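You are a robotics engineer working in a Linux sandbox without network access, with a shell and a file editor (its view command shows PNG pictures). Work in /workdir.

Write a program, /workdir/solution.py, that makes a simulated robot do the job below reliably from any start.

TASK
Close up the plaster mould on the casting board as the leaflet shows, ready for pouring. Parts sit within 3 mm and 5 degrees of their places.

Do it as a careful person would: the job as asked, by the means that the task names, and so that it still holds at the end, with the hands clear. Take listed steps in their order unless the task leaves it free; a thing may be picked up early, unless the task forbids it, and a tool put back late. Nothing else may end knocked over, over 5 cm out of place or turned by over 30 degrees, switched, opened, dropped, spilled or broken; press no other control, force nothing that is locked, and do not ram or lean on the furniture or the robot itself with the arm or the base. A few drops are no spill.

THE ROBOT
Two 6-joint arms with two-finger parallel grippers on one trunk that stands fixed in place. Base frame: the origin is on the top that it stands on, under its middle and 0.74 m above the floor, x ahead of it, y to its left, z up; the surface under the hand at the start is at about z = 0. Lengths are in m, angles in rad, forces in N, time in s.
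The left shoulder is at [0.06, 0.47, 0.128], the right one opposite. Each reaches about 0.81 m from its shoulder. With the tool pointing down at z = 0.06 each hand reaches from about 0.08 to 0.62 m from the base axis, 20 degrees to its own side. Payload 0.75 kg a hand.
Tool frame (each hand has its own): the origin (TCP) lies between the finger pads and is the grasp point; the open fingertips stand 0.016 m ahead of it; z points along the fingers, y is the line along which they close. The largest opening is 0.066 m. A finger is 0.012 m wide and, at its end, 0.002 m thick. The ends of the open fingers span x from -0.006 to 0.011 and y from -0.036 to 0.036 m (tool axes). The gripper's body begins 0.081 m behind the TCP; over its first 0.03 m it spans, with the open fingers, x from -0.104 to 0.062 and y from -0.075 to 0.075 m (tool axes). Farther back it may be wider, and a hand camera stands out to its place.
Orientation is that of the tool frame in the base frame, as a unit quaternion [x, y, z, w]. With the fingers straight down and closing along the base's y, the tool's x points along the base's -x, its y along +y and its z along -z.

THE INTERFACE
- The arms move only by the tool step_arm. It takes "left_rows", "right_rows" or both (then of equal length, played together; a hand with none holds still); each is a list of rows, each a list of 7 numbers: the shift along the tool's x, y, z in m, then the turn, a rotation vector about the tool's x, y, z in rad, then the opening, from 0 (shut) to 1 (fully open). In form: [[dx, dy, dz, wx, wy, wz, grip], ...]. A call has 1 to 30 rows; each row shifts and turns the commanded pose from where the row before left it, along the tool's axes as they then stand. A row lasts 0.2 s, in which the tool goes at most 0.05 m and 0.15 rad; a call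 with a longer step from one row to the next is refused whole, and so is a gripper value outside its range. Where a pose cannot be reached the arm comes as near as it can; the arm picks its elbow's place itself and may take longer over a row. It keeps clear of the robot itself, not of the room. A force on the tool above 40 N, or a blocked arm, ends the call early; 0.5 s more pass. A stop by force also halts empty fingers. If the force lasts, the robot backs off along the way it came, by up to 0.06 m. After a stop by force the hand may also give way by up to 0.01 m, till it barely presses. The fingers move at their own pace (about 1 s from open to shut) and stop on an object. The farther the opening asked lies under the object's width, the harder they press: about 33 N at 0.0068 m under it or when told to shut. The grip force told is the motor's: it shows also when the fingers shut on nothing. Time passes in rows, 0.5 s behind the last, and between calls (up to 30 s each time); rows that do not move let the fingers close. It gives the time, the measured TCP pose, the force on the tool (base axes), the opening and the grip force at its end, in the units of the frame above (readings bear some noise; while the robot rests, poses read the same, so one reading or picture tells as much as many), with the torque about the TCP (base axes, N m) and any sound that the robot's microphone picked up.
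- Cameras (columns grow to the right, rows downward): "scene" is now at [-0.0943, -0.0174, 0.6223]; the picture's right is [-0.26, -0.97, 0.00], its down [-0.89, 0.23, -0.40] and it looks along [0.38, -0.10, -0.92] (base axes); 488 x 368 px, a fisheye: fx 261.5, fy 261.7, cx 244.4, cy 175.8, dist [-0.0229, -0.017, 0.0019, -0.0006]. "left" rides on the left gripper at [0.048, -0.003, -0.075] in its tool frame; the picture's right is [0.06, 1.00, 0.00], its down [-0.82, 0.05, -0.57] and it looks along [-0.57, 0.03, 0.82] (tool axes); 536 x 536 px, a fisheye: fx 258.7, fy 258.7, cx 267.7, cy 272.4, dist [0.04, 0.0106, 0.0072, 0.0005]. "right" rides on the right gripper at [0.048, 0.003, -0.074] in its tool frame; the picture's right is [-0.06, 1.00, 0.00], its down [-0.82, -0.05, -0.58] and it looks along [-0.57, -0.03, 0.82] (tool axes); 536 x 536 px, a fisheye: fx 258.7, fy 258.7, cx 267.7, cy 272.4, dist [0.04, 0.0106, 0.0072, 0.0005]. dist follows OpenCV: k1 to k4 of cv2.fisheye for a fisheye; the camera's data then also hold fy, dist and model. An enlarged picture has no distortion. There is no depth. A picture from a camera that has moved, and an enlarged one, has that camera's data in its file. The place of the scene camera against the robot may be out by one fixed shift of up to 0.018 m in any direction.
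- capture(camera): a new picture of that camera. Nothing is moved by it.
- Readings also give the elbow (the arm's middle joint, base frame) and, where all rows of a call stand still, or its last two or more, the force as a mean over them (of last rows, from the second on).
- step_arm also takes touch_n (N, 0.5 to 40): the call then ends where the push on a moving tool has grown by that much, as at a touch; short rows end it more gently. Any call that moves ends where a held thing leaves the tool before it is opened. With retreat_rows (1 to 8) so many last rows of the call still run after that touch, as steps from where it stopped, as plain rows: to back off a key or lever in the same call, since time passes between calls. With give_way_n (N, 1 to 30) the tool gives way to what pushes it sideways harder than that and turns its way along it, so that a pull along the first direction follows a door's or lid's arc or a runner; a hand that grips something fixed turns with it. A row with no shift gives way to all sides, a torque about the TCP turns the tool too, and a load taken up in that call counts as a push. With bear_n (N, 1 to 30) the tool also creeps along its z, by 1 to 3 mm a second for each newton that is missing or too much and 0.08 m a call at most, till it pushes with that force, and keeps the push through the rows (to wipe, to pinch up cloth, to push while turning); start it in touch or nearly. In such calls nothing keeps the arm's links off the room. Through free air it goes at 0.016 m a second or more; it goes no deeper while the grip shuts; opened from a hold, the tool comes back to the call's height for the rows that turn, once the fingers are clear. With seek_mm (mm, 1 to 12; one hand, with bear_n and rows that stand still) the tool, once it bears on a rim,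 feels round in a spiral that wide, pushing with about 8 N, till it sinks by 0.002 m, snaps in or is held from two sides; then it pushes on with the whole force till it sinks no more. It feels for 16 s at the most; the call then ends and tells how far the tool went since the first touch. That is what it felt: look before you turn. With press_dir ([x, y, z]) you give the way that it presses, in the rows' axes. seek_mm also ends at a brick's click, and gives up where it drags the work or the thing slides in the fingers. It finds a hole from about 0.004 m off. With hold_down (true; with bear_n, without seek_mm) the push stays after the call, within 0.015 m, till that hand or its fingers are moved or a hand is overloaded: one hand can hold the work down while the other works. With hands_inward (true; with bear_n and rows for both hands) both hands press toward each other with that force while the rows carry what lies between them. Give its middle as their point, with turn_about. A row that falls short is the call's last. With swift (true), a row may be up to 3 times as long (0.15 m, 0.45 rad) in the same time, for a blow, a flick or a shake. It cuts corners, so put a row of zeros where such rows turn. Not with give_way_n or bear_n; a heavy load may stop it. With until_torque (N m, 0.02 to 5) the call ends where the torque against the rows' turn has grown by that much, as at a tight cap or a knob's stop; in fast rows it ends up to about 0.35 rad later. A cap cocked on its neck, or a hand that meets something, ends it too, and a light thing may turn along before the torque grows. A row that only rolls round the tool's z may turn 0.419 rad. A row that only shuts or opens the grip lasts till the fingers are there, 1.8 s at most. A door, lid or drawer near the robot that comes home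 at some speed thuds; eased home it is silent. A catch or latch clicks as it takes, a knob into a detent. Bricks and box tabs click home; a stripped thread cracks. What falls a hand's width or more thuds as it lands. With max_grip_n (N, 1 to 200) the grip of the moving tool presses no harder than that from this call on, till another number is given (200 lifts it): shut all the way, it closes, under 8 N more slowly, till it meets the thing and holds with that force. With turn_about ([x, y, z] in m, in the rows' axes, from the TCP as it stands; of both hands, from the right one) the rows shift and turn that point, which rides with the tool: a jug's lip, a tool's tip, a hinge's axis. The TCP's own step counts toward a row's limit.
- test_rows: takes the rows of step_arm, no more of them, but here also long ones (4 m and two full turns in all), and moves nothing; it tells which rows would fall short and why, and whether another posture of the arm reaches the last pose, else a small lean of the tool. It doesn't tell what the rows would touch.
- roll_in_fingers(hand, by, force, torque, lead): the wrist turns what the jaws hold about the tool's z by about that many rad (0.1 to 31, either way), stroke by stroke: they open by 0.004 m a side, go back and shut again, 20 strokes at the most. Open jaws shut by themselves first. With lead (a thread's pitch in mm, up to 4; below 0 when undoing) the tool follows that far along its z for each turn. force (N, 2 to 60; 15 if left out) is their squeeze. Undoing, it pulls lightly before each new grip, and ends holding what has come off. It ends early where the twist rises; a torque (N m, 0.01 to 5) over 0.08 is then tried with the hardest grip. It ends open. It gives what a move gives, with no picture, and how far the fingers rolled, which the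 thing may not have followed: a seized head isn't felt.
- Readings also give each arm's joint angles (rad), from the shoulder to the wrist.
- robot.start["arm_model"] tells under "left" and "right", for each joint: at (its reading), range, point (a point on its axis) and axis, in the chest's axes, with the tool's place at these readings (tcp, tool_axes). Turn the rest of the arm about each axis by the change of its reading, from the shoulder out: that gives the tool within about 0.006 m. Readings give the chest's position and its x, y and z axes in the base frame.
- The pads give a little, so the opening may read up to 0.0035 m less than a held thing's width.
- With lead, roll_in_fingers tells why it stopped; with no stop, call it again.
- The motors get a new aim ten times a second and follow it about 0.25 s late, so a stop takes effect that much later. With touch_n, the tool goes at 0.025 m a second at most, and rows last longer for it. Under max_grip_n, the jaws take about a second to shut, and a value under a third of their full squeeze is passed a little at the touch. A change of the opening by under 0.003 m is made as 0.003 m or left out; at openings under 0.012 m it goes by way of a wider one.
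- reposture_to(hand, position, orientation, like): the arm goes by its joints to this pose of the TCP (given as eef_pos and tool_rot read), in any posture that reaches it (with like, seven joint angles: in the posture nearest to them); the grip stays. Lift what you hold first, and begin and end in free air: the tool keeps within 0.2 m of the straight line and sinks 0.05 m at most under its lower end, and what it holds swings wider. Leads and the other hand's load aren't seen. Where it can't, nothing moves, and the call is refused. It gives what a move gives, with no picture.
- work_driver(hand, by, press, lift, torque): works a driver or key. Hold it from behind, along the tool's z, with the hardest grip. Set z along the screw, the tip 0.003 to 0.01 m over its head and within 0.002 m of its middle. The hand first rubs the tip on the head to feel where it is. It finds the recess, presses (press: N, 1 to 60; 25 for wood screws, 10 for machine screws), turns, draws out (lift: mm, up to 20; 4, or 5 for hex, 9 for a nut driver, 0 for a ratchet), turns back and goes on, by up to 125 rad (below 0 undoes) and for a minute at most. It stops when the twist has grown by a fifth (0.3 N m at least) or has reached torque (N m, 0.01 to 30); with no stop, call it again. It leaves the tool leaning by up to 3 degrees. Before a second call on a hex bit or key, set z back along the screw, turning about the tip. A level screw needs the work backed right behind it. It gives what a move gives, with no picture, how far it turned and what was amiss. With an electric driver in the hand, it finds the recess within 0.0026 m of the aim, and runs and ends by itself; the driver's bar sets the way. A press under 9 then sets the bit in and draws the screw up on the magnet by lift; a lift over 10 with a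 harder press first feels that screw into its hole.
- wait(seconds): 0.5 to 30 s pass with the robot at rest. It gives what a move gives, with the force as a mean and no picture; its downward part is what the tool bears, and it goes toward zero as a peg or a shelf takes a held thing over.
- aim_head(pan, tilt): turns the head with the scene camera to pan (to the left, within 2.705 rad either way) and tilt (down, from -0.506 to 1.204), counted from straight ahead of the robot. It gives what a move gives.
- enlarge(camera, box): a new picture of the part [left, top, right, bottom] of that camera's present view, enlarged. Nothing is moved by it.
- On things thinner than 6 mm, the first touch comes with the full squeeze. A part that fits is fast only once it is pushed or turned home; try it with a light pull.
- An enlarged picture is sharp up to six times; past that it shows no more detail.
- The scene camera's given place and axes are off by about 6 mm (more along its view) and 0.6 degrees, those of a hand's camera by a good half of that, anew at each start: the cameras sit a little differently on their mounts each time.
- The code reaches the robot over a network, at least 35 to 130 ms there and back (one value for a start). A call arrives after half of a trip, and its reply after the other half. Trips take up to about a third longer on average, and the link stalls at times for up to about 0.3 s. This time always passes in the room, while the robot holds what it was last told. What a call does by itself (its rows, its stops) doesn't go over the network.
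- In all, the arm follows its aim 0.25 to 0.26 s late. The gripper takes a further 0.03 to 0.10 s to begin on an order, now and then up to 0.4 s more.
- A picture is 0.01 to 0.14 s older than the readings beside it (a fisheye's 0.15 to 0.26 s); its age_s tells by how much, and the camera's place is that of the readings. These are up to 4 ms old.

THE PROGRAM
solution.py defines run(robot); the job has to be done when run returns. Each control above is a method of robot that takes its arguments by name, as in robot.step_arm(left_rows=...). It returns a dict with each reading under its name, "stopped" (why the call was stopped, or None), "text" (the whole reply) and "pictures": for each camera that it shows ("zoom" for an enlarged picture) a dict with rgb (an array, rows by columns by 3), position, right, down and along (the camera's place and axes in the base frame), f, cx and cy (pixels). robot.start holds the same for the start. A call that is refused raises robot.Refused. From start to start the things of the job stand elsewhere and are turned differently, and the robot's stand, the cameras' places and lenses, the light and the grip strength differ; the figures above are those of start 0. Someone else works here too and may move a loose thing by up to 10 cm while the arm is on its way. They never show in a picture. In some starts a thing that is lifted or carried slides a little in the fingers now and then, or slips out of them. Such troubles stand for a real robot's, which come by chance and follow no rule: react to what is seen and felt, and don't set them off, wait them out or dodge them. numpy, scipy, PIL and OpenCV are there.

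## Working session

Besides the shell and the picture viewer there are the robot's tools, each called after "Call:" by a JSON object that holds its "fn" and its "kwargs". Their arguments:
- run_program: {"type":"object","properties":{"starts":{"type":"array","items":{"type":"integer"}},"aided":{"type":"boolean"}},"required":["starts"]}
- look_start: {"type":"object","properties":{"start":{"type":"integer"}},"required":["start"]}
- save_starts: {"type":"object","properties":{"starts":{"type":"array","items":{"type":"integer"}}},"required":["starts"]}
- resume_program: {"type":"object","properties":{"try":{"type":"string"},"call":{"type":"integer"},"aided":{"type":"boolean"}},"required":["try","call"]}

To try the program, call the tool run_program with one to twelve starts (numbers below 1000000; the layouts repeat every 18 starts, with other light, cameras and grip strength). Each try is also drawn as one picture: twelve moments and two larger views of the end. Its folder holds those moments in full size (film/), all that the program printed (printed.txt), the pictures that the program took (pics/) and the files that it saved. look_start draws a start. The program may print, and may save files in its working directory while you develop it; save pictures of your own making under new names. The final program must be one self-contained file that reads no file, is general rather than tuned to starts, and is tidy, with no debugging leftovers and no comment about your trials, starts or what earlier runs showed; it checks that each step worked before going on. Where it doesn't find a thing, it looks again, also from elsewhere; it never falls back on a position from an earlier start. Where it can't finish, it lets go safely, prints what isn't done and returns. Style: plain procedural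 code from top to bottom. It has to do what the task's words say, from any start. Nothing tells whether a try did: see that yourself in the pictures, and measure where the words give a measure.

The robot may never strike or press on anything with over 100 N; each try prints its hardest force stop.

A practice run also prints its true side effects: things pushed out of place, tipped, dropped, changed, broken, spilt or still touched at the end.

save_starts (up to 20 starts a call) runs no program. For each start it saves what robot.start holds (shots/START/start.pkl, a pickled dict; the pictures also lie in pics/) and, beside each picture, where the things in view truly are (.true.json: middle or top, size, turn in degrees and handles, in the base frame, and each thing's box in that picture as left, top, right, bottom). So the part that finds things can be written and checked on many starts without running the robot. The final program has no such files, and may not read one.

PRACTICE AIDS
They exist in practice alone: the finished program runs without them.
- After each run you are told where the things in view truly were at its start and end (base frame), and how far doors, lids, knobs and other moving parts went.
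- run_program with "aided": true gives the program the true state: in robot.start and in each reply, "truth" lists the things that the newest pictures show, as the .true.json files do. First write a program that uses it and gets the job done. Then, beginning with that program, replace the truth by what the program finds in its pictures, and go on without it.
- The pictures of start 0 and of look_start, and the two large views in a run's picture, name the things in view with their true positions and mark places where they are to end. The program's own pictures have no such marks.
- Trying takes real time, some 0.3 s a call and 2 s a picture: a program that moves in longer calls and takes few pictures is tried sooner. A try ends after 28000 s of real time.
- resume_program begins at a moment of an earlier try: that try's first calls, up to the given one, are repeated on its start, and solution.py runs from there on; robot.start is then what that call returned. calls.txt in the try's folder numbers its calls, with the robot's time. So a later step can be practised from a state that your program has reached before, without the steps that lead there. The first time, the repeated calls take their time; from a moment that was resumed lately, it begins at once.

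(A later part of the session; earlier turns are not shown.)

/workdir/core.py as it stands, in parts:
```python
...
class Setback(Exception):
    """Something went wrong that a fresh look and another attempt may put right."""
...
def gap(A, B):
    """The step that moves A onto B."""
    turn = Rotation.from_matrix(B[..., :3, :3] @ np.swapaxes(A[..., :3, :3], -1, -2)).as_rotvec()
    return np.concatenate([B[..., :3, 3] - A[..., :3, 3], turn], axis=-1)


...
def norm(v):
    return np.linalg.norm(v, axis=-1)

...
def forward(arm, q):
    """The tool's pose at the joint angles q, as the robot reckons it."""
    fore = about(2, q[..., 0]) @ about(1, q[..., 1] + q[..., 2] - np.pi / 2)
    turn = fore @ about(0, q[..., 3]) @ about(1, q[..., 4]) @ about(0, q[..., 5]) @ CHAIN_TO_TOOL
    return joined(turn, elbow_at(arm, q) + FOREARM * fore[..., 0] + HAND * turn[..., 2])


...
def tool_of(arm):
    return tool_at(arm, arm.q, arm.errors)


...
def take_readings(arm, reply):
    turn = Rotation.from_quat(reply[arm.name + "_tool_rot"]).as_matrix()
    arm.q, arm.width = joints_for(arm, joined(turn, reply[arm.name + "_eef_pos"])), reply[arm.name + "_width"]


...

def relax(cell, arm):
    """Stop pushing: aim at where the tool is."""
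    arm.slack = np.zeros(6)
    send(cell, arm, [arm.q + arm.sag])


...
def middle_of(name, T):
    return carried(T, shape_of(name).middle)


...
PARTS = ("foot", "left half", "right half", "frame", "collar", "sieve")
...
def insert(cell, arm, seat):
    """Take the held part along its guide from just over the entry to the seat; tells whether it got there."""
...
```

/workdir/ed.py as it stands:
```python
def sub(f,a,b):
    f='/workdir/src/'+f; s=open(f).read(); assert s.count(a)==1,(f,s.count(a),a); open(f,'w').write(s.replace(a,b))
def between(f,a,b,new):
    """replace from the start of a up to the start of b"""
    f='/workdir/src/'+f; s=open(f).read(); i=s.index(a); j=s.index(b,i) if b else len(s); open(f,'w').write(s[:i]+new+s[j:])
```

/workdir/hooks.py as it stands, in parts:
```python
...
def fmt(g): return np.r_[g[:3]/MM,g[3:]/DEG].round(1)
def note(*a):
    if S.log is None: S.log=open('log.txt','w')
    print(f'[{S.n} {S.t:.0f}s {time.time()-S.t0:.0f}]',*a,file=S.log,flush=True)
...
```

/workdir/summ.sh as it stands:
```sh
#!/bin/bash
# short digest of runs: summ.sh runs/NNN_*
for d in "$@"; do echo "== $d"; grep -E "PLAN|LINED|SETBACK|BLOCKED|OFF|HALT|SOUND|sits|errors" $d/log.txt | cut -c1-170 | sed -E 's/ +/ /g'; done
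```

```bash
cd /workdir; awk '{n=substr($1,2)+0} n>=205 && n<=252' runs/029_start17/log.txt | grep -vE "chi|still|recognise" | cut -c1-190 | sed -E 's/ +/ /g'; grep -E "^22[0-5] " runs/029_start17/trace.txt | tail -3; sed -n 222,228p runs/029_start17/calls.txt | cut -c1-300
```

```text
[205 262s 165] ease 1 0 [-0.1 -0.1 0.6 0.2 -0.2 0.4] 0.0 [0.0, -0.8, 2.0]
[206 263s 165] ease 1 0 [-0.1 -0.1 0.4 0.2 -0.2 0.4] 0.6 [0.5, -0.8, 1.6]
[207 264s 165] gripped left half 0.0132 [-0.8 -0.8 1. -0.2 0.6 -0.4]
[211 268s 168] sight 32 ['left half'] 0.97 260 [ 0.4 0.5 -0.4 -0.4 0. -1.8] col 0.93
[211 268s 168] truth left half [0.1508 0.2479 0.022 ] -84 tilt 0 err [ 8.2 -20.6 0.9 -0. -0.5 0. ]
[211 268s 168] travel left 4 -2.1 [21.8 22.1]
[216 282s 175] sight 33 ['left half'] 0.97 266 [-3.8 0.2 -1.2 0.8 6.6 1.4] col 0.65
[216 282s 175] truth left half [0.1394 0.031 0.032 ] 91 tilt 8 err [ 1.5 -19.7 6. 1.3 6.8 0.2]
[216 282s 175] sight 34 ['board', 'foot'] 0.94 558 [-0.9 0.2 0.1 -0. -0.3 0. ] col 0.71
[216 282s 175] sight 35 ['foot'] 0.76 54 [ 0.4 -0.2 -0.4 -0.1 -0.1 0. ] col 1.0
[216 282s 175] inspect foot [-0.5 0.4 12.3 0.3 0.7 0.5]
[218 285s 176] ease 1 1 [1.6 0.4 6.9 0.3 1.4 0. ] 0.5 [-0.4, -0.4, -0.2]
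[219 285s 177] ease 1 1 [1.7 0.4 3.7 0.4 1.5 0.1] 0.3 [0.3, -0.7, -0.7]
[220 286s 177] ease 1 0 [-0.2 0.6 2.3 0.5 1.5 0. ] 1.7 [0.4, -1.4, -0.6]
[221 287s 177] ease 1 0 [ 0.4 -0. 0.8 0.4 1.5 0.1] 2.5 [0.7, -1.0, 1.0]
[222 288s 178] ease 1 0 [ 0.3 -0.3 -0.7 0.5 1.6 0.1] 1.2 [1.3, -0.4, 1.0]
[224 289s 179] sight 36 ['left half'] 0.96 240 [ 0.1 -0. -0. 0.1 -0. 0. ] col 0.6
[224 289s 179] truth left half [0.142 0.03 0.03 ] 90 tilt 2 err [ 5.4 -20.2 1.6 0.5 1.3 0. ]
[224 289s 179] sight 37 ['board', 'foot'] 0.91 507 [-0.6 0.2 0.4 0.1 -0.2 0. ] col 0.67
[224 289s 180] sight 38 ['foot'] 0.79 72 [ 0.6 -0. -0.5 -0. -0.1 -0. ] col 1.0
[224 289s 180] inspect foot [-0.5 0.4 12.3 0.3 0.7 0.5]
[225 290s 180] HALT None ["left hand out of reach, approached as far as the arm can: row 1 (row 1: the arm would meet the robot's body; short by 0.012 m and 0.035 rad)"]
[225 290s 180] SETBACK the left arm was stopped: out of reach
[228 294s 182] travel left 2 -1.0 [23.5 21. ]
[231 298s 185] sight 39 ['left half'] 0.99 269 [-0.1 -0.1 -0. 0.1 0.1 0. ] col 0.8
[231 298s 185] truth left half [0.1089 0.1834 0.022 ] 48 tilt 0 err [ 6.7 -20.5 0.8 -0.6 -0.3 0.1]
[232 300s 186] ease 1 1 [ 0.3 -0.4 14.2 -0.5 -0.2 0.2] 0.0 [0.0, -0.9, 0.0]
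[233 300s 186] ease 1 0 [ 0.2 0.1 10.7 -0.5 -0.2 0.2] 0.0 [-1.0, -1.3, 0.0]
[234 301s 186] ease 1 0 [ 0.7 -0.7 6.4 -0.5 -0.3 0.2] 0.0 [-0.5, -0.6, 1.3]
[235 302s 187] ease 1 1 [-0.3 0.9 2.2 -0.4 -0.2 -0.2] 0.0 [0.9, -0.9, 0.4]
[236 302s 187] ease 1 0 [-0.2 0.4 -0.1 -0.3 -0.3 -0.3] 0.0 [0.7, -0.3, 0.9]
[237 303s 188] ease 0 0 [-0.4 0.5 3. -0.3 -0.3 -0.4] 0.0 [0.4, -1.1, 0.5]
[238 304s 188] ease 0 0 [-0.5 -0.1 1.5 -0.4 -0.2 -0.4] 0.0 [0.4, -0.6, 1.1]
[239 305s 188] ease 0 0 [-0.2 -0.1 -0. -0.4 -0.2 -0.4] 0.0 [0.9, -0.3, 4.8]
[243 311s 190] travel left 2 -11.2 [ 39.7 100. ]
[251 321s 196] PLAN left half True left 3.71 [ 29.5 -5.4 76.1 15.7 -15.7 89. ] [ 0.1467 -0.0203] [0. 0. 1.]
[251 321s 196] travel left 2 -18.1 [100. 34.1]
220 1 1 -1.33036 0.25678 1.63984 -0.05113 1.28983 1.8085 -1.3334 0.25972 1.64563 -0.05126 1.28096 1.80596 -1.35443 0.2485 1.65384 -0.02987 1.26454 1.7876 -1.33472 0.25779 1.64298 -0.05085 1.28747 1.80621 -0.005 0.01121 0.007 0.0025 -0.001 -0.0045
221 1 1 -1.33472 0.25779 1.64298 -0.05085 1.28747 1.80621 -1.33483 0.26161 1.64544 -0.05096 1.28119 1.80646 -1.35454 0.25232 1.6563 -0.02993 1.25826 1.78769 -1.3336 0.26013 1.64512 -0.05142 1.28106 1.80577 -0.005 0.01121 0.007 0.0025 -0.001 -0.0045
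222 1 1 -1.3336 0.26013 1.64512 -0.05142 1.28106 1.80577 -1.33429 0.26069 1.64707 -0.05146 1.27851 1.80523 -1.35523 0.25288 1.65825 -0.02997 1.25572 1.78709 -1.33427 0.26401 1.64437 -0.05099 1.27984 1.80507 -0.005 0.01121 0.007 0.0025 -0.001 -0.0045
222 287.7 s step_arm
223 288.7 s wait
224 288.8 s capture
225 290.1 s step_arm
226 291.6 s wait
227 292.8 s step_arm
228 293.8 s step_arm
```

```bash
cd /workdir; cat slips.py; python3 slips.py runs/0{1,2}* 2>&1 | tail -40; grep -h "HALT" runs/0{1,2}*/log.txt | cut -c1-220 | sort | uniq | head -30
```

```text
from hooks import *
import glob,sys,re
st=pickle.load(open('shots/0/start.pkl','rb'))
arms={1:make_arm(st,'left',1),-1:make_arm(st,'right',-1)}
for d in sorted(glob.glob('runs/0[2-9]*')):
    if not os.path.exists(d+'/trace.txt') or not os.path.exists(d+'/log.txt'): continue
    L=open(d+'/log.txt').read().split('\n')
    takes=0
    for i,l in enumerate(L):
        if 'gripped' in l: g=l; takes+=1
        if 'HALT' in l and 'held thing' in l:
            n=int(l[1:].split()[0]); n0=int(g[1:].split()[0])
            tr=np.loadtxt(d+'/trace.txt'); r=tr[(tr[:,0]>n0)&(tr[:,0]<=n+1)]
            if not len(r): print(d[5:],takes,g,l[:60]); continue
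            a=arms[int(r[0,1])]; z0=forward(a,r[0,3:9])[:3,3]
            nxt=tr[tr[:,0]>n][0]; p=forward(a,nxt[3:9])[:3,3]
            print(d[5:],'take',takes,g.split(']')[1].split('0.')[0],'calls after grip',n-n0,'t',l.split()[1],g.split()[1],'moved',((p-z0)*1000).round(),re.search(r'row \d+',l)[0],[ (forward(a,x[21:27])[:3,3]-z0).round(3).tolist() for x in r][-1])
024_start1 take 4  gripped frame  calls after grip 2 t 404s 401s moved [-1. -0. 22.] row 3 [-0.0, 0.0, 0.01]
024_start3 take 3  gripped right half  calls after grip 6 t 307s 299s moved [ -7. 116.  34.] row 14 [-0.004, -0.003, 0.027]
025_start11 take 5  gripped frame  calls after grip 2 t 421s 418s moved [-0.  2. 23.] row 3 [-0.0, 0.001, 0.012]
025_start7 4 [337 406s 183] gripped frame 0.021 [ 0.9 -0.2  0.8  0.1  0.1  0.1] [338 408s 183] HALT stopped in row 4 (right hand): the held 
025_start9 take 2  gripped left half  calls after grip 5 t 238s 233s moved [-1.  1. 22.] row 1 [-0.001, 0.001, 0.021]
027_start3 take 3  gripped right half  calls after grip 5 t 481s 474s moved [-51. 101.  30.] row 10 [-0.003, -0.001, 0.021]
[178 238s 118] HALT stopped in row 1 (left hand): the held thing left the tool; the commanded pose is now the measured one ['stopped in row 1 (left hand): the held thing left the tool; the commanded pose is now the measu
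[225 290s 180] HALT None ["left hand out of reach, approached as far as the arm can: row 1 (row 1: the arm would meet the robot's body; short by 0.012 m and 0.035 rad)"]
[244 307s 132] HALT stopped in row 14 (right hand): the held thing left the tool; the commanded pose is now the measured one ['stopped in row 14 (right hand): the held thing left the tool; the commanded pose is now the m
[296 387s 151] HALT stopped in row 1 (right hand): the force on the tool passed its limit at 45 N (the readings are from after the stop); the commanded pose is now the measured one ['stopped in row 1 (right hand): the fo
[316 404s 167] HALT stopped in row 3 (right hand): the held thing left the tool; the commanded pose is now the measured one ['stopped in row 3 (right hand): the held thing left the tool; the commanded pose is now the mea
[338 408s 183] HALT stopped in row 4 (right hand): the held thing left the tool; the commanded pose is now the measured one ['stopped in row 4 (right hand): the held thing left the tool; the commanded pose is now the mea
[342 431s 192] HALT None ["right hand out of reach, approached as far as the arm can: row 1 (row 1: the arm would meet the robot's body; short by 0.006 m and 0.035 rad)"]
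[352 430s 168] HALT stopped in row 9 (right hand): the held thing left the tool; the commanded pose is now the measured one ['stopped in row 9 (right hand): the held thing left the tool; the commanded pose is now the mea
[359 421s 193] HALT stopped in row 3 (right hand): the held thing left the tool; the commanded pose is now the measured one ['stopped in row 3 (right hand): the held thing left the tool; the commanded pose is now the mea
[370 481s 80] HALT stopped in row 10 (right hand): the held thing left the tool; the commanded pose is now the measured one ['stopped in row 10 (right hand): the held thing left the tool; the commanded pose is now the me
[591 660s 278] HALT None ["left hand out of reach, approached as far as the arm can: row 1 (row 1: the arm would meet the robot's body; short by 0.005 m and 0.017 rad)"]
[613 684s 285] HALT None ["left hand out of reach, approached as far as the arm can: row 1 (row 1: the arm would meet the robot's body; short by 0.004 m and 0.017 rad)"]
[635 709s 292] HALT None ["left hand out of reach, approached as far as the arm can: row 1 (row 1: the arm would meet the robot's body; short by 0.003 m and 0.0 rad)"]
[657 733s 298] HALT None ["left hand out of reach, approached as far as the arm can: row 1 (row 1: the arm would meet the robot's body; short by 0.003 m and 0.0 rad)"]
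[679 757s 305] HALT None ["left hand out of reach, approached as far as the arm can: row 1 (row 1: the arm would meet the robot's body; short by 0.005 m and 0.0 rad)"]
[701 782s 312] HALT None ["left hand out of reach, approached as far as the arm can: row 1 (row 1: the arm would meet the robot's body; short by 0.005 m and 0.0 rad)"]
[723 806s 318] HALT None ["left hand out of reach, approached as far as the arm can: row 1 (row 1: the arm would meet the robot's body; short by 0.003 m and 0.0 rad)"]
```

```bash
cd /workdir; cat > dropper.py <<'E'
# practice only: drops held parts on purpose to exercise the recovery
from hooks import *
import core
D=SimpleNamespace(plan=None,held=None,dist=0,parts=PARTS,lo=0.04,hi=0.35,salt=0,given={})
_send=core.send
def send(cell,arm,aims):
    if D.plan is None:
        rng=np.random.default_rng(int(abs(arm.aim).sum()*1e5)+D.salt)
        D.plan={n:rng.uniform(D.lo,D.hi) for n in D.parts}; D.plan.update(D.given); note('DROPPLAN',D.plan)
    if arm.held!=D.held: D.held,D.dist=arm.held,0
    if arm.held in D.plan:
        d=D.dist+np.cumsum(norm(np.diff(forward(arm,np.array([arm.aim,*aims]))[:,:3,3],axis=0)))
        D.dist=d[-1]
        if d[-1]>D.plan[arm.held]:
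            k=int(np.argmax(d>D.plan.pop(arm.held)))+1
            _send(cell,arm,aims[:k])
            note('DROP',arm.held,middle_of(arm.held,cell.things[arm.held]))
            cell.robot.step_arm(**{arm.name+'_rows':[[0]*6+[min(1,(arm.width+.014)/.066)]]*3})
            take_readings(arm,cell.robot.step_arm(**{arm.name+'_rows':[[0]*6+[0]]*4}))
            arm.aim,arm.sag,arm.slack=arm.aim,np.zeros(6),np.zeros(6)
            raise Setback('emulated slip')
    _send(cell,arm,aims)
core.send=send
E
cat > main_drop.py <<'E'
import sys; sys.path.insert(0,'/workdir')
from dropper import *
E
python3 - <<'E'
from ed import *
sub('70_handle.py','''    relax(cell, arm)
    arm.held, arm.grip = None, None''','''    before = tool_of(arm)  #DEV
    relax(cell, arm)
    note("relaxed", fmt(gap(before, tool_of(arm))))  #DEV
    arm.held, arm.grip = None, None''')
E
sed -i 's/PLAN|LINED/DROP|FALLEN|EMPTY|PLAN|LINED/' summ.sh
./build.sh; cp main_drop.py solution.py
```

```text
(no output)
```

Call:
{"fn": "run_program", "kwargs": {"starts": [0,2,4,15], "aided": true}}

```text
start 0: the program ran to its end; ended at 893 s after 774 calls; force stops 0; side effects: none; picture: runs/030_start0/film.png
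truly, at the start (base frame, m): plaster foot piece middle [0.154, 0.163, 0.011], turned 132.0 degrees; mould half middle [0.184, -0.339, 0.039], turned 102.0 degrees; mould half middle [0.11, 0.252, 0.039], turned -103.0 degrees; red keeper frame middle [0.078, -0.211, 0.007], turned 10.0 degrees; pouring collar middle [0.013, 0.167, 0.013], turned -171.0 degrees; green cup sieve middle [0.219, 0.402, 0.017], turned -70.0 degrees; slip-cast beaker middle [0.52, 0.49, 0.048], turned -90.0 degrees; plaster mould leaflet middle [0.423, 0.098, 0.133], turned -87.0 degrees
truly, at the end (base frame, m): mould half middle [0.14, -0.02, 0.051], turned -89.0 degrees; mould half middle [0.14, 0.022, 0.051], turned 91.0 degrees; red keeper frame middle [0.14, 0.001, 0.059], turned -89.0 degrees; pouring collar middle [0.139, 0.002, 0.097], turned -172.0 degrees; green cup sieve middle [0.139, 0.002, 0.119], turned -11.0 degrees; slip-cast beaker middle [0.52, 0.49, 0.048], turned -90.0 degrees; plaster mould leaflet middle [0.423, 0.098, 0.133], turned -87.0 degrees
Setback: emulated slip.
The left half is not in the fingers.
Setback: emulated slip.
The right half is not in the fingers.
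Setback: the right half does not sit right.
Setback: emulated slip.
The frame is not in the fingers.
Setback: emulated slip.
The collar is not in the fingers.
Setback: emulated slip.
The sieve is not in the fingers.
The mould is closed up.

start 2: the program ran to its end; ended at 952 s after 805 calls; force stops 0; side effects: none; picture: runs/030_start2/film.png
truly, at the start (base frame, m): plaster foot piece middle [0.248, -0.128, 0.011], turned 100.0 degrees; mould half middle [0.296, -0.292, 0.039], turned 110.0 degrees; mould half middle [0.248, 0.037, 0.039], turned 12.0 degrees; red keeper frame middle [0.114, -0.268, 0.007], turned 49.0 degrees; pouring collar middle [0.143, 0.208, 0.013], turned 15.0 degrees; green cup sieve middle [0.247, 0.193, 0.017], turned -176.0 degrees; plaster mould leaflet middle [0.417, 0.115, 0.133], turned -95.0 degrees; slip-cast beaker middle [0.52, 0.49, 0.048], turned -90.0 degrees
truly, at the end (base frame, m): mould half middle [0.14, -0.02, 0.051], turned -90.0 degrees; mould half middle [0.14, 0.022, 0.051], turned 90.0 degrees; red keeper frame middle [0.14, 0.002, 0.059], turned -90.0 degrees; pouring collar middle [0.14, 0.001, 0.097], turned 13.0 degrees; green cup sieve middle [0.14, 0.001, 0.119], turned 22.0 degrees; slip-cast beaker middle [0.52, 0.49, 0.048], turned -90.0 degrees; plaster mould leaflet middle [0.417, 0.115, 0.133], turned -95.0 degrees
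Setback: emulated slip.
The foot is not in the fingers.
Setback: emulated slip.
The left half is not in the fingers.
Setback: emulated slip.
The right half is not in the fingers.
Setback: the right arm was stopped: stopped in row 1 (right hand): the held thing left the tool; the commanded pose is now the measured one.
The right half is not in the fingers.
Setback: emulated slip.
The frame is not in the fingers.
Setback: emulated slip.
The collar is not in the fingers.
Setback: emulated slip.
The sieve is not in the fingers.
The mould is closed up.

start 4: the program ran to its end; ended at 226 s after 175 calls; force stops 0; side effects: none; picture: runs/030_start4/film.png
truly, at the start (base frame, m): plaster foot piece middle [0.282, 0.087, 0.011], turned -97.0 degrees; mould half middle [0.249, -0.194, 0.039], turned 7.0 degrees; mould half middle [0.24, 0.248, 0.039], turned 104.0 degrees; red keeper frame middle [0.068, -0.295, 0.007], turned 146.0 degrees; pouring collar middle [0.105, 0.23, 0.013], turned 78.0 degrees; green cup sieve middle [0.256, 0.004, 0.017], turned 96.0 degrees; slip-cast beaker middle [0.52, 0.49, 0.048], turned -90.0 degrees; plaster mould leaflet middle [0.445, -0.021, 0.133], turned -97.0 degrees
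truly, at the end (base frame, m): plaster foot piece middle [0.14, 0.0, 0.023], turned 24.0 degrees; mould half middle [0.249, -0.194, 0.039], turned 7.0 degrees; mould half middle [0.24, 0.248, 0.039], turned 104.0 degrees; red keeper frame middle [0.068, -0.295, 0.007], turned 146.0 degrees; pouring collar middle [0.105, 0.23, 0.013], turned 78.0 degrees; green cup sieve middle [0.256, 0.004, 0.017], turned 96.0 degrees; slip-cast beaker middle [0.52, 0.49, 0.048], turned -90.0 degrees
Setback: emulated slip.
The foot is not in the fingers.
Setback: the foot is out of reach.
Setback: the foot is out of reach.
Setback: the foot is out of reach.
Setback: the foot is out of reach.
Setback: the foot is out of reach.
Setback: the foot is out of reach.
Setback: the foot is out of reach.
Setback: the foot is out of reach.
Setback: the foot is out of reach.
Setback: the foot is out of reach.
Setback: the foot is out of reach.
Setback: the foot is out of reach.
Not done: foot, left half, right half, frame, collar, sieve not in place.

start 15: the program ran to its end; ended at 996 s after 812 calls; force stops 0; side effects: none; picture: runs/030_start15/film.png
truly, at the start (base frame, m): plaster foot piece middle [0.099, 0.335, 0.011], turned 27.0 degrees; mould half middle [0.211, -0.187, 0.039], turned -28.0 degrees; mould half middle [0.234, 0.142, 0.039], turned -126.0 degrees; red keeper frame middle [0.064, -0.229, 0.007], turned 83.0 degrees; pouring collar middle [0.04, 0.135, 0.013], turned 70.0 degrees; green cup sieve middle [0.321, 0.339, 0.017], turned -118.0 degrees; slip-cast beaker middle [0.52, 0.49, 0.048], turned -90.0 degrees; plaster mould leaflet middle [0.42, -0.06, 0.133], turned -90.0 degrees
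truly, at the end (base frame, m): mould half middle [0.139, -0.021, 0.051], turned -90.0 degrees; mould half middle [0.139, 0.021, 0.051], turned 90.0 degrees; red keeper frame middle [0.14, 0.0, 0.059], turned -89.0 degrees; pouring collar middle [0.139, 0.0, 0.097], turned 70.0 degrees; green cup sieve middle [0.139, -0.001, 0.119], turned -88.0 degrees; slip-cast beaker middle [0.52, 0.49, 0.048], turned -90.0 degrees
Setback: emulated slip.
The foot is not in the fingers.
Setback: emulated slip.
The left half is not in the fingers.
Setback: emulated slip.
The right half is not in the fingers.
Setback: emulated slip.
The frame is not in the fingers.
Setback: the frame does not sit right.
Setback: the left arm was stopped: stopped in row 3 (left hand): the held thing left the tool; the commanded pose is now the measured one.
The collar is not in the fingers.
Setback: emulated slip.
The sieve is not in the fingers.
The mould is closed up.
```

```bash
cd /workdir; ./summ.sh runs/030_start4 | head -20; grep -E "recognise|still" runs/030_start4/log.txt | tail -42 | head -24 | cut -c1-150; ./summ.sh runs/030_start0 runs/030_start15 runs/030_start2; grep -h relaxed runs/030*/log.txt | cut -c1-80
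```

```text
== runs/030_start4
[0 0s 0] DROPPLAN {'foot': 0.23096938114375548, 'left half': 0.14401256390299824, 'right half': 0.3478978723651225, 'frame': 0.08047958241906361, 'collar': 0.253569842555
[53 71s 37] errors left [ 19.5 -11.1 -0.1 0.3 -0.2 -0.4] [-0.85 0.02 0.21 4.76 0.69 -0.58] [-0.3 -3.2 -0.5 0. 0.2 0.1] 0.39
[95 149s 67] errors right [17.1 -3.5 0.7 -0.2 -0.1 0.2] [ 0.54 0.04 0. -1.58 -1.16 -3.06] [-2.9 -2.2 -0.4 -0.2 0.3 0.1] 0.46
[100 157s 71] PLAN foot True left 3.71 [ -1.3 -5. 19.6 11.8 -15.3 74.3] [ 0.1582 -0.0058] [0. 0. 1.]
[132 198s 87] DROP foot [ 0.1602 -0.0048 0.0509]
[134 202s 87] SETBACK emulated slip
[135 204s 88] EMPTY 0.0
[142 212s 95] FALLEN foot 0.93 (array([ 0.1628, -0.0054, 0.0128]), array([ 0., -0., 1.]))
[142 212s 95] SETBACK the foot is out of reach
[145 212s 97] SETBACK the foot is out of reach
[148 212s 99] SETBACK the foot is out of reach
[151 212s 101] SETBACK the foot is out of reach
[154 212s 103] SETBACK the foot is out of reach
[157 212s 105] SETBACK the foot is out of reach
[160 212s 106] SETBACK the foot is out of reach
[163 212s 108] SETBACK the foot is out of reach
[166 212s 110] SETBACK the foot is out of reach
[169 212s 112] SETBACK the foot is out of reach
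[172 212s 114] SETBACK the foot is out of reach
[159 212s 106] recognise beaker [ 0.5942  0.5327 -0.0473] [ 0. -0.  1.] 0.26 60 0.57
[160 212s 106] recognise beaker [ 0.0236 -0.0257 -0.0483] [ 0. -0.  1.] 0.24 55 0.36
[161 212s 107] still foot 0.75 113 1.0 [ 0.2  0.1 -0.2  0.   0.  -0. ]
[161 212s 107] still left half 0.73 278 0.99 [-1.2 -0.5 -1.7  0.4 -0.3  0.2]
[161 212s 107] still right half 0.78 313 0.98 [-0.5  0.6 -1.2 -0.7 -0.1 -0.1]
[161 212s 107] still frame 0.87 595 0.92 [-0.  -0.2 -0.3 -0.2  0.2 -0.2]
[161 212s 107] still collar 0.79 246 0.97 [ 0.7  0.6 -1.3 -0.2  0.3 -0. ]
[161 212s 107] still sieve 0.61 156 0.84 [ 0.3  0.5 -1.6 -0.  -0.2  0. ]
[162 212s 108] recognise beaker [ 0.5952  0.5325 -0.0467] [0. 0. 1.] 0.25 59 0.57
[163 212s 108] recognise beaker [ 0.0339 -0.0288 -0.0466] [-0. -0.  1.] 0.25 58 0.33
[164 212s 109] still foot 0.71 106 1.0 [ 0.3  0.1 -0.2  0.   0.  -0. ]
[164 212s 109] still left half 0.72 276 0.99 [-1.3 -0.6 -1.6  0.4 -0.3  0.2]
[164 212s 109] still right half 0.78 311 0.98 [-0.5  0.6 -1.2 -0.6 -0.2 -0.2]
[164 212s 109] still frame 0.88 602 0.92 [-0.  -0.3 -0.3 -0.3  0.2 -0.3]
[164 212s 109] still collar 0.79 248 0.97 [ 0.7  0.5 -1.2 -0.2  0.3 -0. ]
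[164 212s 109] still sieve 0.6 153 0.84 [ 0.2  0.5 -1.7 -0.  -0.2  0. ]
[165 212s 109] recognise beaker [ 0.5929  0.5302 -0.0445] [-0.  0.  1.] 0.24 56 0.57
[166 212s 110] recognise beaker [ 0.0238 -0.0257 -0.0481] [ 0. -0.  1.] 0.26 60 0.36
[167 212s 111] still foot 0.73 110 1.0 [ 0.3  0.1 -0.2  0.   0.  -0. ]
[167 212s 111] still left half 0.73 279 1.0 [-1.3 -0.5 -1.6  0.4 -0.3  0.2]
[167 212s 111] still right half 0.79 317 0.98 [-0.5  0.6 -1.3 -0.6 -0.2 -0.1]
[167 212s 111] still frame 0.88 600 0.92 [-0.1 -0.2 -0.2 -0.2  0.2 -0.2]
[167 212s 111] still collar 0.8 251 0.97 [ 0.6  0.5 -1.2 -0.2  0.3 -0. ]
[167 212s 111] still sieve 0.6 153 0.84 [ 0.3  0.4 -1.7 -0.1 -0.2  0. ]
== runs/030_start0
[0 0s 0] DROPPLAN {'foot': 0.28683186380138515, 'left half': 0.1120790463500228, 'right half': 0.07766409457114182, 'frame': 0.09374846655007152, 'collar': 0.271140966931
[56 74s 40] errors left [ 5.1 7.9 1. 0. -0.8 0.4] [ 0.94 0.39 0.24 -3.77 1.3 -2.07] [ 3.6 -2.3 -6.5 -0. 0.1 0.1] 0.51
[102 149s 71] errors right [-1.9 7.4 1.9 -0.2 -0.3 0.1] [ 0.34 0.28 0.34 -1.23 -1.45 3.58] [ 0.7 -1.5 4. -0.2 -0. 0.2] 0.47
[109 156s 75] PLAN foot True left 3.43 [ 5.6 -3.2 19. 36.4 -9.8 146.1] [0.1406 0.0052] [0. 0. 1.]
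[147 196s 92] LINED foot [ 0.3 1.1 0.4 0.9 -0.2 0.4]
[161 210s 98] sits foot 0.8 -0.7 0.6
[168 218s 103] PLAN left half False left 7.27 [ 29.5 4.3 76.3 -9.4 -9.4 -89.6] [0.169 0.27 ] [0. 0. 1.]
[196 254s 115] DROP left half [0.1799 0.2664 0.0617]
[198 257s 116] SETBACK emulated slip
[199 258s 116] EMPTY 0.0
[208 265s 126] FALLEN left half 0.92 (array([0.1835, 0.2683, 0.0351]), array([0., 0., 1.]))
[208 265s 126] PLAN left half True left 3.41 [ 29.5 -5.4 76.1 15.7 -15.7 89. ] [0.1406 0.0052] [0. 0. 1.]
[248 316s 144] LINED left half [-1.2 -0.2 2.7 0.4 0.4 -0.6]
[274 340s 153] sits left half 0.7 -0.3 0.6
[276 348s 155] sits left half 0.7 -0.3 0.6
[281 348s 157] PLAN right half True right 3.23 [ 29.5 0.1 77.6 -12.6 12.6 89.4] [0.1406 0.0052] [0. 0. 1.]
[309 377s 167] DROP right half [ 0.1898 -0.2909 0.0679]
[311 380s 168] SETBACK emulated slip
[312 382s 168] EMPTY 0.0
[314 388s 169] sits left half 0.7 -0.3 0.6
[321 388s 178] FALLEN right half 0.99 (array([ 0.1841, -0.2741, 0.0362]), array([-0., -0., 1.]))
[321 388s 178] PLAN right half True right 3.01 [ 29.5 0.7 77.8 -15.7 15.7 89. ] [0.1406 0.0052] [0. 0. 1.]
[360 439s 196] LINED right half [ 0.2 0.9 3.1 -0.2 0.3 0.4]
[387 464s 206] sits right half 2.4 -0.5 0.5
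[387 464s 206] SETBACK the right half does not sit right
[390 475s 208] sits left half 1.1 -0.8 0.5
[395 475s 211] PLAN right half True right 3.71 [ 29.5 5.4 76.1 -15.7 -15.7 -89. ] [0.1406 0.0052] [0. 0. 1.]
[436 517s 228] LINED right half [-0.4 0.1 2.7 0.1 -0.6 0.2]
[461 540s 238] sits right half 0.5 0.1 0.2
[463 548s 239] sits left half 0.6 0.3 0.4
[463 548s 239] sits right half 0.5 0.1 0.2
[468 548s 243] PLAN frame True right 2.93 [ 66.4 0. 18.6 -31.3 -0. -177.3] [0.1401 0.0051] [0. 0. 1.]
[494 577s 253] DROP frame [ 0.0673 -0.1505 0.0827]
[496 580s 254] SETBACK emulated slip
[497 582s 254] EMPTY 0.0
[499 589s 256] sits left half 0.6 0.3 0.4
[499 589s 256] sits right half 0.5 0.1 0.2
[505 589s 260] FALLEN frame 0.9 (array([ 0.0681, -0.1505, 0.0053]), array([ 0., -0., 1.]))
[505 589s 260] PLAN frame True right 2.93 [-66.4 0. 18.6 0. -20. -0. ] [0.1401 0.0051] [0. 0. 1.]
[547 637s 278] LINED frame [-0.2 -0.2 3.2 0.1 0.3 0.2]
[578 665s 291] sits frame 2.1 -0.3 1.1
[585 673s 295] PLAN collar True left 2.3 [ 7.9 2.1 23.4 -63.5 -8.4 -153.3] [0.1404 0.0062] [0. 0. 1.]
[614 707s 307] DROP collar [0.1442 0.0063 0.1219]
[616 711s 308] SETBACK emulated slip
[617 713s 308] EMPTY 0.0
[626 721s 317] FALLEN collar 0.88 (array([0.1429, 0.0064, 0.098 ]), array([ 0.18, -0.02, 0.98]))
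[626 721s 317] PLAN collar True right 3.32 [ 6.2 -1.7 25.5 40. -5.3 160.5] [0.1404 0.0062] [0. 0. 1.]
[668 769s 335] LINED collar [-0.4 -0.9 1.2 -0.2 0.1 -0.4]
[677 778s 339] sits collar 2.1 -0.6 0.1
[684 786s 344] PLAN sieve True left 3.43 [ 6.4 0. 28.5 -43.5 -0. -174.7] [0.1402 0.0073] [0. 0. 1.]
[709 814s 353] DROP sieve [0.2055 0.368 0.0674]
[711 818s 354] SETBACK emulated slip
[712 819s 354] EMPTY 0.0
[720 825s 360] FALLEN sieve 0.98 (array([0.2093, 0.3911, 0.0156]), array([0., 0., 1.]))
[720 825s 360] PLAN sieve True left 3.43 [ 3.2 -5.6 28.5 29.2 -16.9 117.2] [0.1402 0.0073] [0. 0. 1.]
[761 873s 379] LINED sieve [-0.4 1. 0.7 -0.2 0.3 -0.5]
[772 884s 383] sits sieve 2.5 -1.3 0.1
== runs/030_start15
[0 0s 0] DROPPLAN {'foot': 0.07872184929014814, 'left half': 0.04455347383290584, 'right half': 0.19884657200250283, 'frame': 0.06823022419780013, 'collar': 0.07498457391
[54 72s 39] errors left [ 1.9 6. 0.2 0. -0.1 0. ] [ 0.08 0.1 -0.05 0.66 0.37 -0.01] [ 2.2 -0.6 3.3 -0.1 -0.2 -0.1] 0.47
[99 150s 69] errors right [-5.2 9. 1. -0.2 0.1 0.2] [ 0.52 0.14 -0.27 -1.67 -2.56 -0.09] [-1.6 -0.2 3.8 -0.1 0.4 0. ] 0.53
[105 157s 73] PLAN foot True left 3.07 [ 3.2 -5.6 19. 29.2 -16.9 117.2] [0.1432 0.0072] [0. 0. 1.]
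[131 186s 83] DROP foot [0.1001 0.3313 0.0735]
[133 190s 84] SETBACK emulated slip
[134 191s 84] EMPTY 0.0
[142 198s 91] FALLEN foot 0.97 (array([0.1004, 0.3322, 0.0085]), array([ 0., -0., 1.]))
[142 198s 91] PLAN foot True left 2.72 [ 2.6 -4.5 19.6 18.8 -10.9 118.8] [0.1432 0.0072] [0. 0. 1.]
[185 248s 109] LINED foot [ 0. -0.4 3.2 -0.6 -0.4 -0.4]
[199 262s 114] sits foot 0.4 -0.7 0.5
[207 272s 118] PLAN left half True left 3.63 [ 29.5 -5.4 76.1 15.7 -15.7 89. ] [0.1432 0.0072] [0. 0. 1.]
[233 305s 129] DROP left half [0.2405 0.1559 0.0611]
[235 308s 129] SETBACK emulated slip
[236 310s 130] EMPTY 0.0
[245 323s 140] FALLEN left half 0.98 (array([0.2437, 0.1567, 0.0363]), array([-0., 0., 1.]))
[245 323s 140] PLAN left half True left 3.42 [ 29.5 -0.7 77.8 15.7 15.7 -89. ] [0.1432 0.0072] [0. 0. 1.]
[285 378s 160] LINED left half [-0.1 -0.3 3.3 0.1 0. -0.2]
[310 402s 169] sits left half 0.1 -0.1 0.6
[313 413s 171] sits left half 0.1 -0.1 0.6
[317 413s 173] PLAN right half True right 3.81 [ 29.5 4.9 76.2 -12.6 -12.6 -89.4] [0.1432 0.0072] [0. 0. 1.]
[350 452s 186] DROP right half [ 0.1462 -0.0435 0.0802]
[352 455s 187] SETBACK emulated slip
[353 456s 187] EMPTY 0.0
[355 464s 189] sits left half 0.3 -0.0 0.9
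[362 464s 210] FALLEN right half 0.91 (array([ 0.1456, -0.0469, 0.0445]), array([ 0., -0., 1.]))
[362 464s 210] PLAN right half True right 3.53 [ 29.5 0.1 77.6 -12.6 12.6 89.4] [0.1432 0.0072] [0. 0. 1.]
[401 525s 229] LINED right half [ 0.4 -1.3 2.1 -0.2 -0.2 -0.1]
[401 525s 229] OFF
[418 541s 238] LINED right half [-0.7 0.1 2.9 0.2 -0.1 0.3]
[442 564s 248] sits right half 1.0 -0.9 0.8
[445 574s 250] sits left half 1.2 -1.2 1.1
[445 574s 250] sits right half 1.0 -0.9 0.8
[449 574s 254] PLAN frame False right 5.87 [ 2.5 -49.6 18.5 0. 0. 180. ] [ 0.1 -0.21] [0. 0. 1.]
[477 608s 265] DROP frame [ 0.1018 -0.2101 0.0295]
[479 611s 266] SETBACK emulated slip
[480 612s 266] EMPTY 0.0
[482 619s 268] sits left half 1.2 -1.2 1.1
[482 619s 268] sits right half 1.0 -0.9 0.8
[487 619s 271] FALLEN frame 0.97 (array([ 0.1021, -0.2118, 0.006 ]), array([ 0., -0., 1.]))
[487 619s 271] PLAN frame True right 3.11 [ 65.3 0. 18.8 -18.8 -0. -179. ] [0.1429 0.0073] [0. 0. 1.]
[527 670s 290] LINED frame [-0.2 -0.3 3. 0.1 -0.2 -0.3]
[552 693s 300] sits frame 0.9 -3.2 1.5
[552 693s 300] SETBACK the frame does not sit right
[554 701s 301] sits left half 0.8 -0.6 0.6
[554 701s 301] sits right half 0.8 -0.3 0.5
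[558 701s 304] PLAN frame True right 2.32 [63.6 -0. 20.3 0. 32. -0. ] [0.1438 0.0077] [0. 0. 1.]
[598 741s 320] LINED frame [-0.6 -0.4 2.6 -0.4 0.4 0.2]
[623 764s 329] sits frame 1.3 0.8 0.9
[629 772s 333] PLAN collar True left 2.94 [ 7.2 1.9 24.6 -52.6 -6.9 -157.1] [0.1426 0.0086] [0. 0. 1.]
[654 802s 343] HALT stopped in row 3 (left hand): the held thing left the tool; the commanded pose is now the measured one ['stopped in row 3 (left hand): the held thing 
[654 802s 343] SETBACK the left arm was stopped: stopped in row 3 (left hand): the held thing left the tool; the commanded pose is now the measured one
[655 804s 343] EMPTY 0.0
[663 812s 349] FALLEN collar 0.92 (array([0.0408, 0.1425, 0.0121]), array([0., 0., 1.]))
[663 812s 349] PLAN collar True left 2.57 [ 3.3 0.9 27.6 -4.8 36.8 14.5] [0.1426 0.0086] [0. 0. 1.]
[705 864s 369] LINED collar [-0.7 0.5 2.4 -0.2 -0.2 -0.5]
[716 876s 374] sits collar 1.3 -0.2 0.2
[723 886s 379] PLAN sieve True left 3.48 [ 4.5 2.6 29.1 -23.5 -6.3 -148.4] [0.1422 0.008 ] [0. 0. 1.]
[747 914s 389] DROP sieve [0.2982 0.2696 0.0506]
[749 918s 389] SETBACK emulated slip
[750 919s 390] EMPTY 0.0
[757 926s 395] FALLEN sieve 0.98 (array([0.3007, 0.2735, 0.0162]), array([ 0., -0., 1.]))
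[757 926s 396] PLAN sieve True left 3.48 [ 5.2 0. 29.1 -28.2 -0. -177.8] [0.1422 0.008 ] [0. 0. 1.]
[798 975s 414] LINED sieve [ 0.1 0.4 0.6 -0. 0.2 -0.4]
[810 988s 420] sits sieve 0.8 -0.8 0.2
== runs/030_start2
[0 0s 0] DROPPLAN {'foot': 0.2114077217169432, 'left half': 0.16263599146613913, 'right half': 0.25535538763812304, 'frame': 0.31095767113788525, 'collar': 0.081486018266
[54 74s 39] errors left [-1. 8.6 1.1 -0.1 0.1 0.2] [ 0.38 -0.05 -0.16 -2.18 0.14 1.25] [ 1.5 -1. -3.2 -0.1 -0. -0. ] 0.41
[98 149s 69] errors right [-16.7 6.7 1.4 -0. 0.3 -0.1] [-0.11 -0.18 -0.23 0.19 -3.3 -2.94] [-3.2 -1.4 -0.3 0.3 -0.1 0. ] 0.46
[104 156s 73] PLAN foot True right 3.3 [ 3.7 -1. 19.8 12.9 -1.7 164.5] [0.1376 0.0072] [0. 0. 1.]
[131 185s 84] DROP foot [0.1415 0.007 0.0523]
[133 188s 85] SETBACK emulated slip
[134 190s 85] EMPTY 0.0
[142 198s 93] FALLEN foot 0.89 (array([0.1477, 0.0066, 0.0238]), array([-0.29, 0.03, 0.96]))
[142 198s 93] PLAN foot True right 2.47 [ 1. 0.3 20.6 12.9 1.7 -164.5] [0.1376 0.0072] [0. 0. 1.]
[184 250s 113] LINED foot [-0.4 0.2 2.4 0.6 0. 0.2]
[197 262s 118] sits foot 0.9 -0.4 0.2
[204 271s 122] PLAN left half True right 3.01 [ 29.5 -0.1 77.6 12.6 12.6 -89.4] [0.1376 0.0072] [0. 0. 1.]
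[231 303s 132] DROP left half [0.1539 0.0565 0.0823]
[233 306s 133] SETBACK emulated slip
[234 308s 133] EMPTY 0.0
[244 318s 151] FALLEN left half 0.91 (array([0.151 , 0.0606, 0.0504]), array([ 0. , -0.12, 0.99]))
[244 318s 151] PLAN left half True left 3.07 [ 29.5 -5.9 75.8 18.8 -18.8 88.6] [0.1376 0.0072] [0. 0. 1.]
[284 367s 166] LINED left half [ 0.2 -0.2 3.2 0.4 0.4 0.4]
[312 391s 176] sits left half 0.5 -0.3 0.6
[314 399s 177] sits left half 0.5 -0.3 0.6
[318 399s 180] PLAN right half True right 3.58 [ 29.5 5.9 75.8 -18.8 -18.8 -88.6] [0.1376 0.0072] [0. 0. 1.]
[346 441s 193] DROP right half [ 0.1474 -0.1384 0.0782]
[348 444s 194] SETBACK emulated slip
[349 445s 195] EMPTY 0.0
[351 453s 196] sits left half 0.5 -0.3 0.6
[357 453s 205] FALLEN right half 0.97 (array([ 0.1452, -0.1422, 0.0355]), array([0., 0., 1.]))
[357 453s 205] PLAN right half True right 3.51 [ 29.5 0.7 77.8 -15.7 15.7 89. ] [0.1376 0.0072] [0. 0. 1.]
[383 490s 215] HALT stopped in row 1 (right hand): the held thing left the tool; the commanded pose is now the measured one ['stopped in row 1 (right hand): the held thin
[383 490s 215] SETBACK the right arm was stopped: stopped in row 1 (right hand): the held thing left the tool; the commanded pose is now the measured one
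[384 492s 216] EMPTY 0.0
[387 504s 218] sits left half 0.5 -0.3 0.6
[393 504s 227] FALLEN right half 0.96 (array([ 0.1416, -0.1504, 0.0357]), array([0., 0., 1.]))
[393 504s 227] PLAN right half True right 3.08 [ 29.5 5.9 75.8 -18.8 -18.8 -88.6] [0.1376 0.0072] [0. 0. 1.]
[435 551s 246] LINED right half [-0.4 0.2 2.5 0.3 -0.2 0.3]
[459 572s 255] sits right half 0.2 0.1 0.7
[461 580s 256] sits left half 0.8 0.6 1.2
[461 580s 256] sits right half 0.2 0.1 0.7
[465 580s 259] PLAN frame True right 2.94 [ 66.4 0. 18.6 -31.3 -0. -177.3] [0.1373 0.0071] [0. 0. 1.]
[507 628s 277] LINED frame [-0. -0.1 2.8 0.1 -0.1 -0.5]
[520 638s 281] DROP frame [0.1372 0.0073 0.0744]
[522 641s 282] SETBACK emulated slip
[523 642s 282] EMPTY 0.0
[525 650s 284] sits left half 0.4 0.0 1.0
[525 650s 284] sits right half 0.2 -0.1 0.9
[530 650s 288] FALLEN frame 0.84 (array([0.1383, 0.0071, 0.0581]), array([ 0., -0., 1.]))
[530 650s 288] PLAN frame True right 2.26 [-63.6 0. 20.3 -49.6 0. 173. ] [0.1375 0.0072] [0. 0. 1.]
[571 690s 304] LINED frame [ 0.4 0.4 3.2 -0.1 0.1 0.4]
[608 721s 320] sits frame 2.5 0.8 0.5
[614 728s 324] PLAN collar True left 3.43 [ 6.4 0. 25.5 -43.5 -0. -174.7] [0.1375 0.0089] [0. 0. 1.]
[640 756s 333] DROP collar [0.146 0.175 0.0703]
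[642 760s 334] SETBACK emulated slip
[643 762s 334] EMPTY 0.0
[651 769s 340] FALLEN collar 0.87 (array([0.1476, 0.1793, 0.0126]), array([0., 0., 1.]))
[651 769s 340] PLAN collar True left 3.4 [ 5.6 3.2 25.5 -36.4 -9.8 -146.1] [0.1375 0.0089] [0. 0. 1.]
[696 816s 360] LINED collar [-0.4 0.5 1.2 -0.6 -0.3 -0.5]
[707 826s 365] sits collar 1.8 -0.6 0.5
[713 834s 369] PLAN sieve True left 3.43 [ 1.7 -6.2 28.5 25.6 -19.6 102.6] [0.1375 0.0091] [0. 0. 1.]
[737 862s 379] DROP sieve [0.2055 0.1642 0.0741]
[739 865s 379] SETBACK emulated slip
[740 867s 380] EMPTY 0.0
[747 875s 385] FALLEN sieve 0.91 (array([0.2433, 0.1956, 0.0269]), array([-1., -0., -0.]))
[747 875s 385] PLAN sieve True left 2.16 [ -7.9 2.1 26.4 -5.9 -44.7 -14.2] [0.1375 0.0091] [0. 0. 1.]
[790 931s 406] LINED sieve [-0.2 -0.3 1.2 -0.1 0.2 0.2]
[802 942s 411] sits sieve 0.8 -1.0 0.2
[156 204s 95] relaxed [ 0.1 -0.2 -0.3 -0.1 -0.   0.1]
[269 334s 151] relaxed [-0.2 -1.5 -0.3 -0.2 -0.1 -0.1]
[382 457s 203] relaxed [-0.3  0.4  0.1 -0.   0.1 -0. ]
[456 533s 235] relaxed [ 0.2  0.   0.2 -0.1 -0.1 -0.1]
[573 658s 288] relaxed [ 0.3  0.   0.2 -0.2 -0.   0.2]
[673 773s 336] relaxed [ 0.1  0.1 -0.   0.  -0.   0.1]
[767 878s 381] relaxed [ 0.1  0.6 -1.1  0.1 -0.  -0. ]
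[194 256s 112] relaxed [-0.  -0.1 -0.  -0.3 -0.  -0.4]
[305 395s 166] relaxed [ 0.1 -0.5 -0.1  0.  -0.   0.1]
[437 557s 245] relaxed [-0.   0.   0.1  0.   0.  -0. ]
[547 687s 297] relaxed [ 0.3  0.4 -0.1  0.2 -0.2 -0. ]
[618 758s 326] relaxed [ 0.6 -0.2 -0.4  0.1 -0.1  0.3]
[712 870s 372] relaxed [-0.4 -0.3  0.3 -0.1  0.1  0.2]
[805 981s 416] relaxed [ 0.3 -0.8 -1.  -0.2 -0.2  0.1]
[192 256s 115] relaxed [-0.2 -0.2  0.1  0.   0.  -0. ]
[307 385s 174] relaxed [-0.   0.3  0.3  0.1  0.   0.1]
[454 566s 252] relaxed [-0.2  0.1  0.  -0.1  0.  -0.3]
[603 715s 317] relaxed [-0.   0.1 -0.   0.1  0.   0.2]
[703 821s 362] relaxed [ 0.   0.  -0.  -0.3 -0.2 -0.3]
[797 936s 408] relaxed [-0.3 -0.1  1.1  0.1  0.  -0.1]
```

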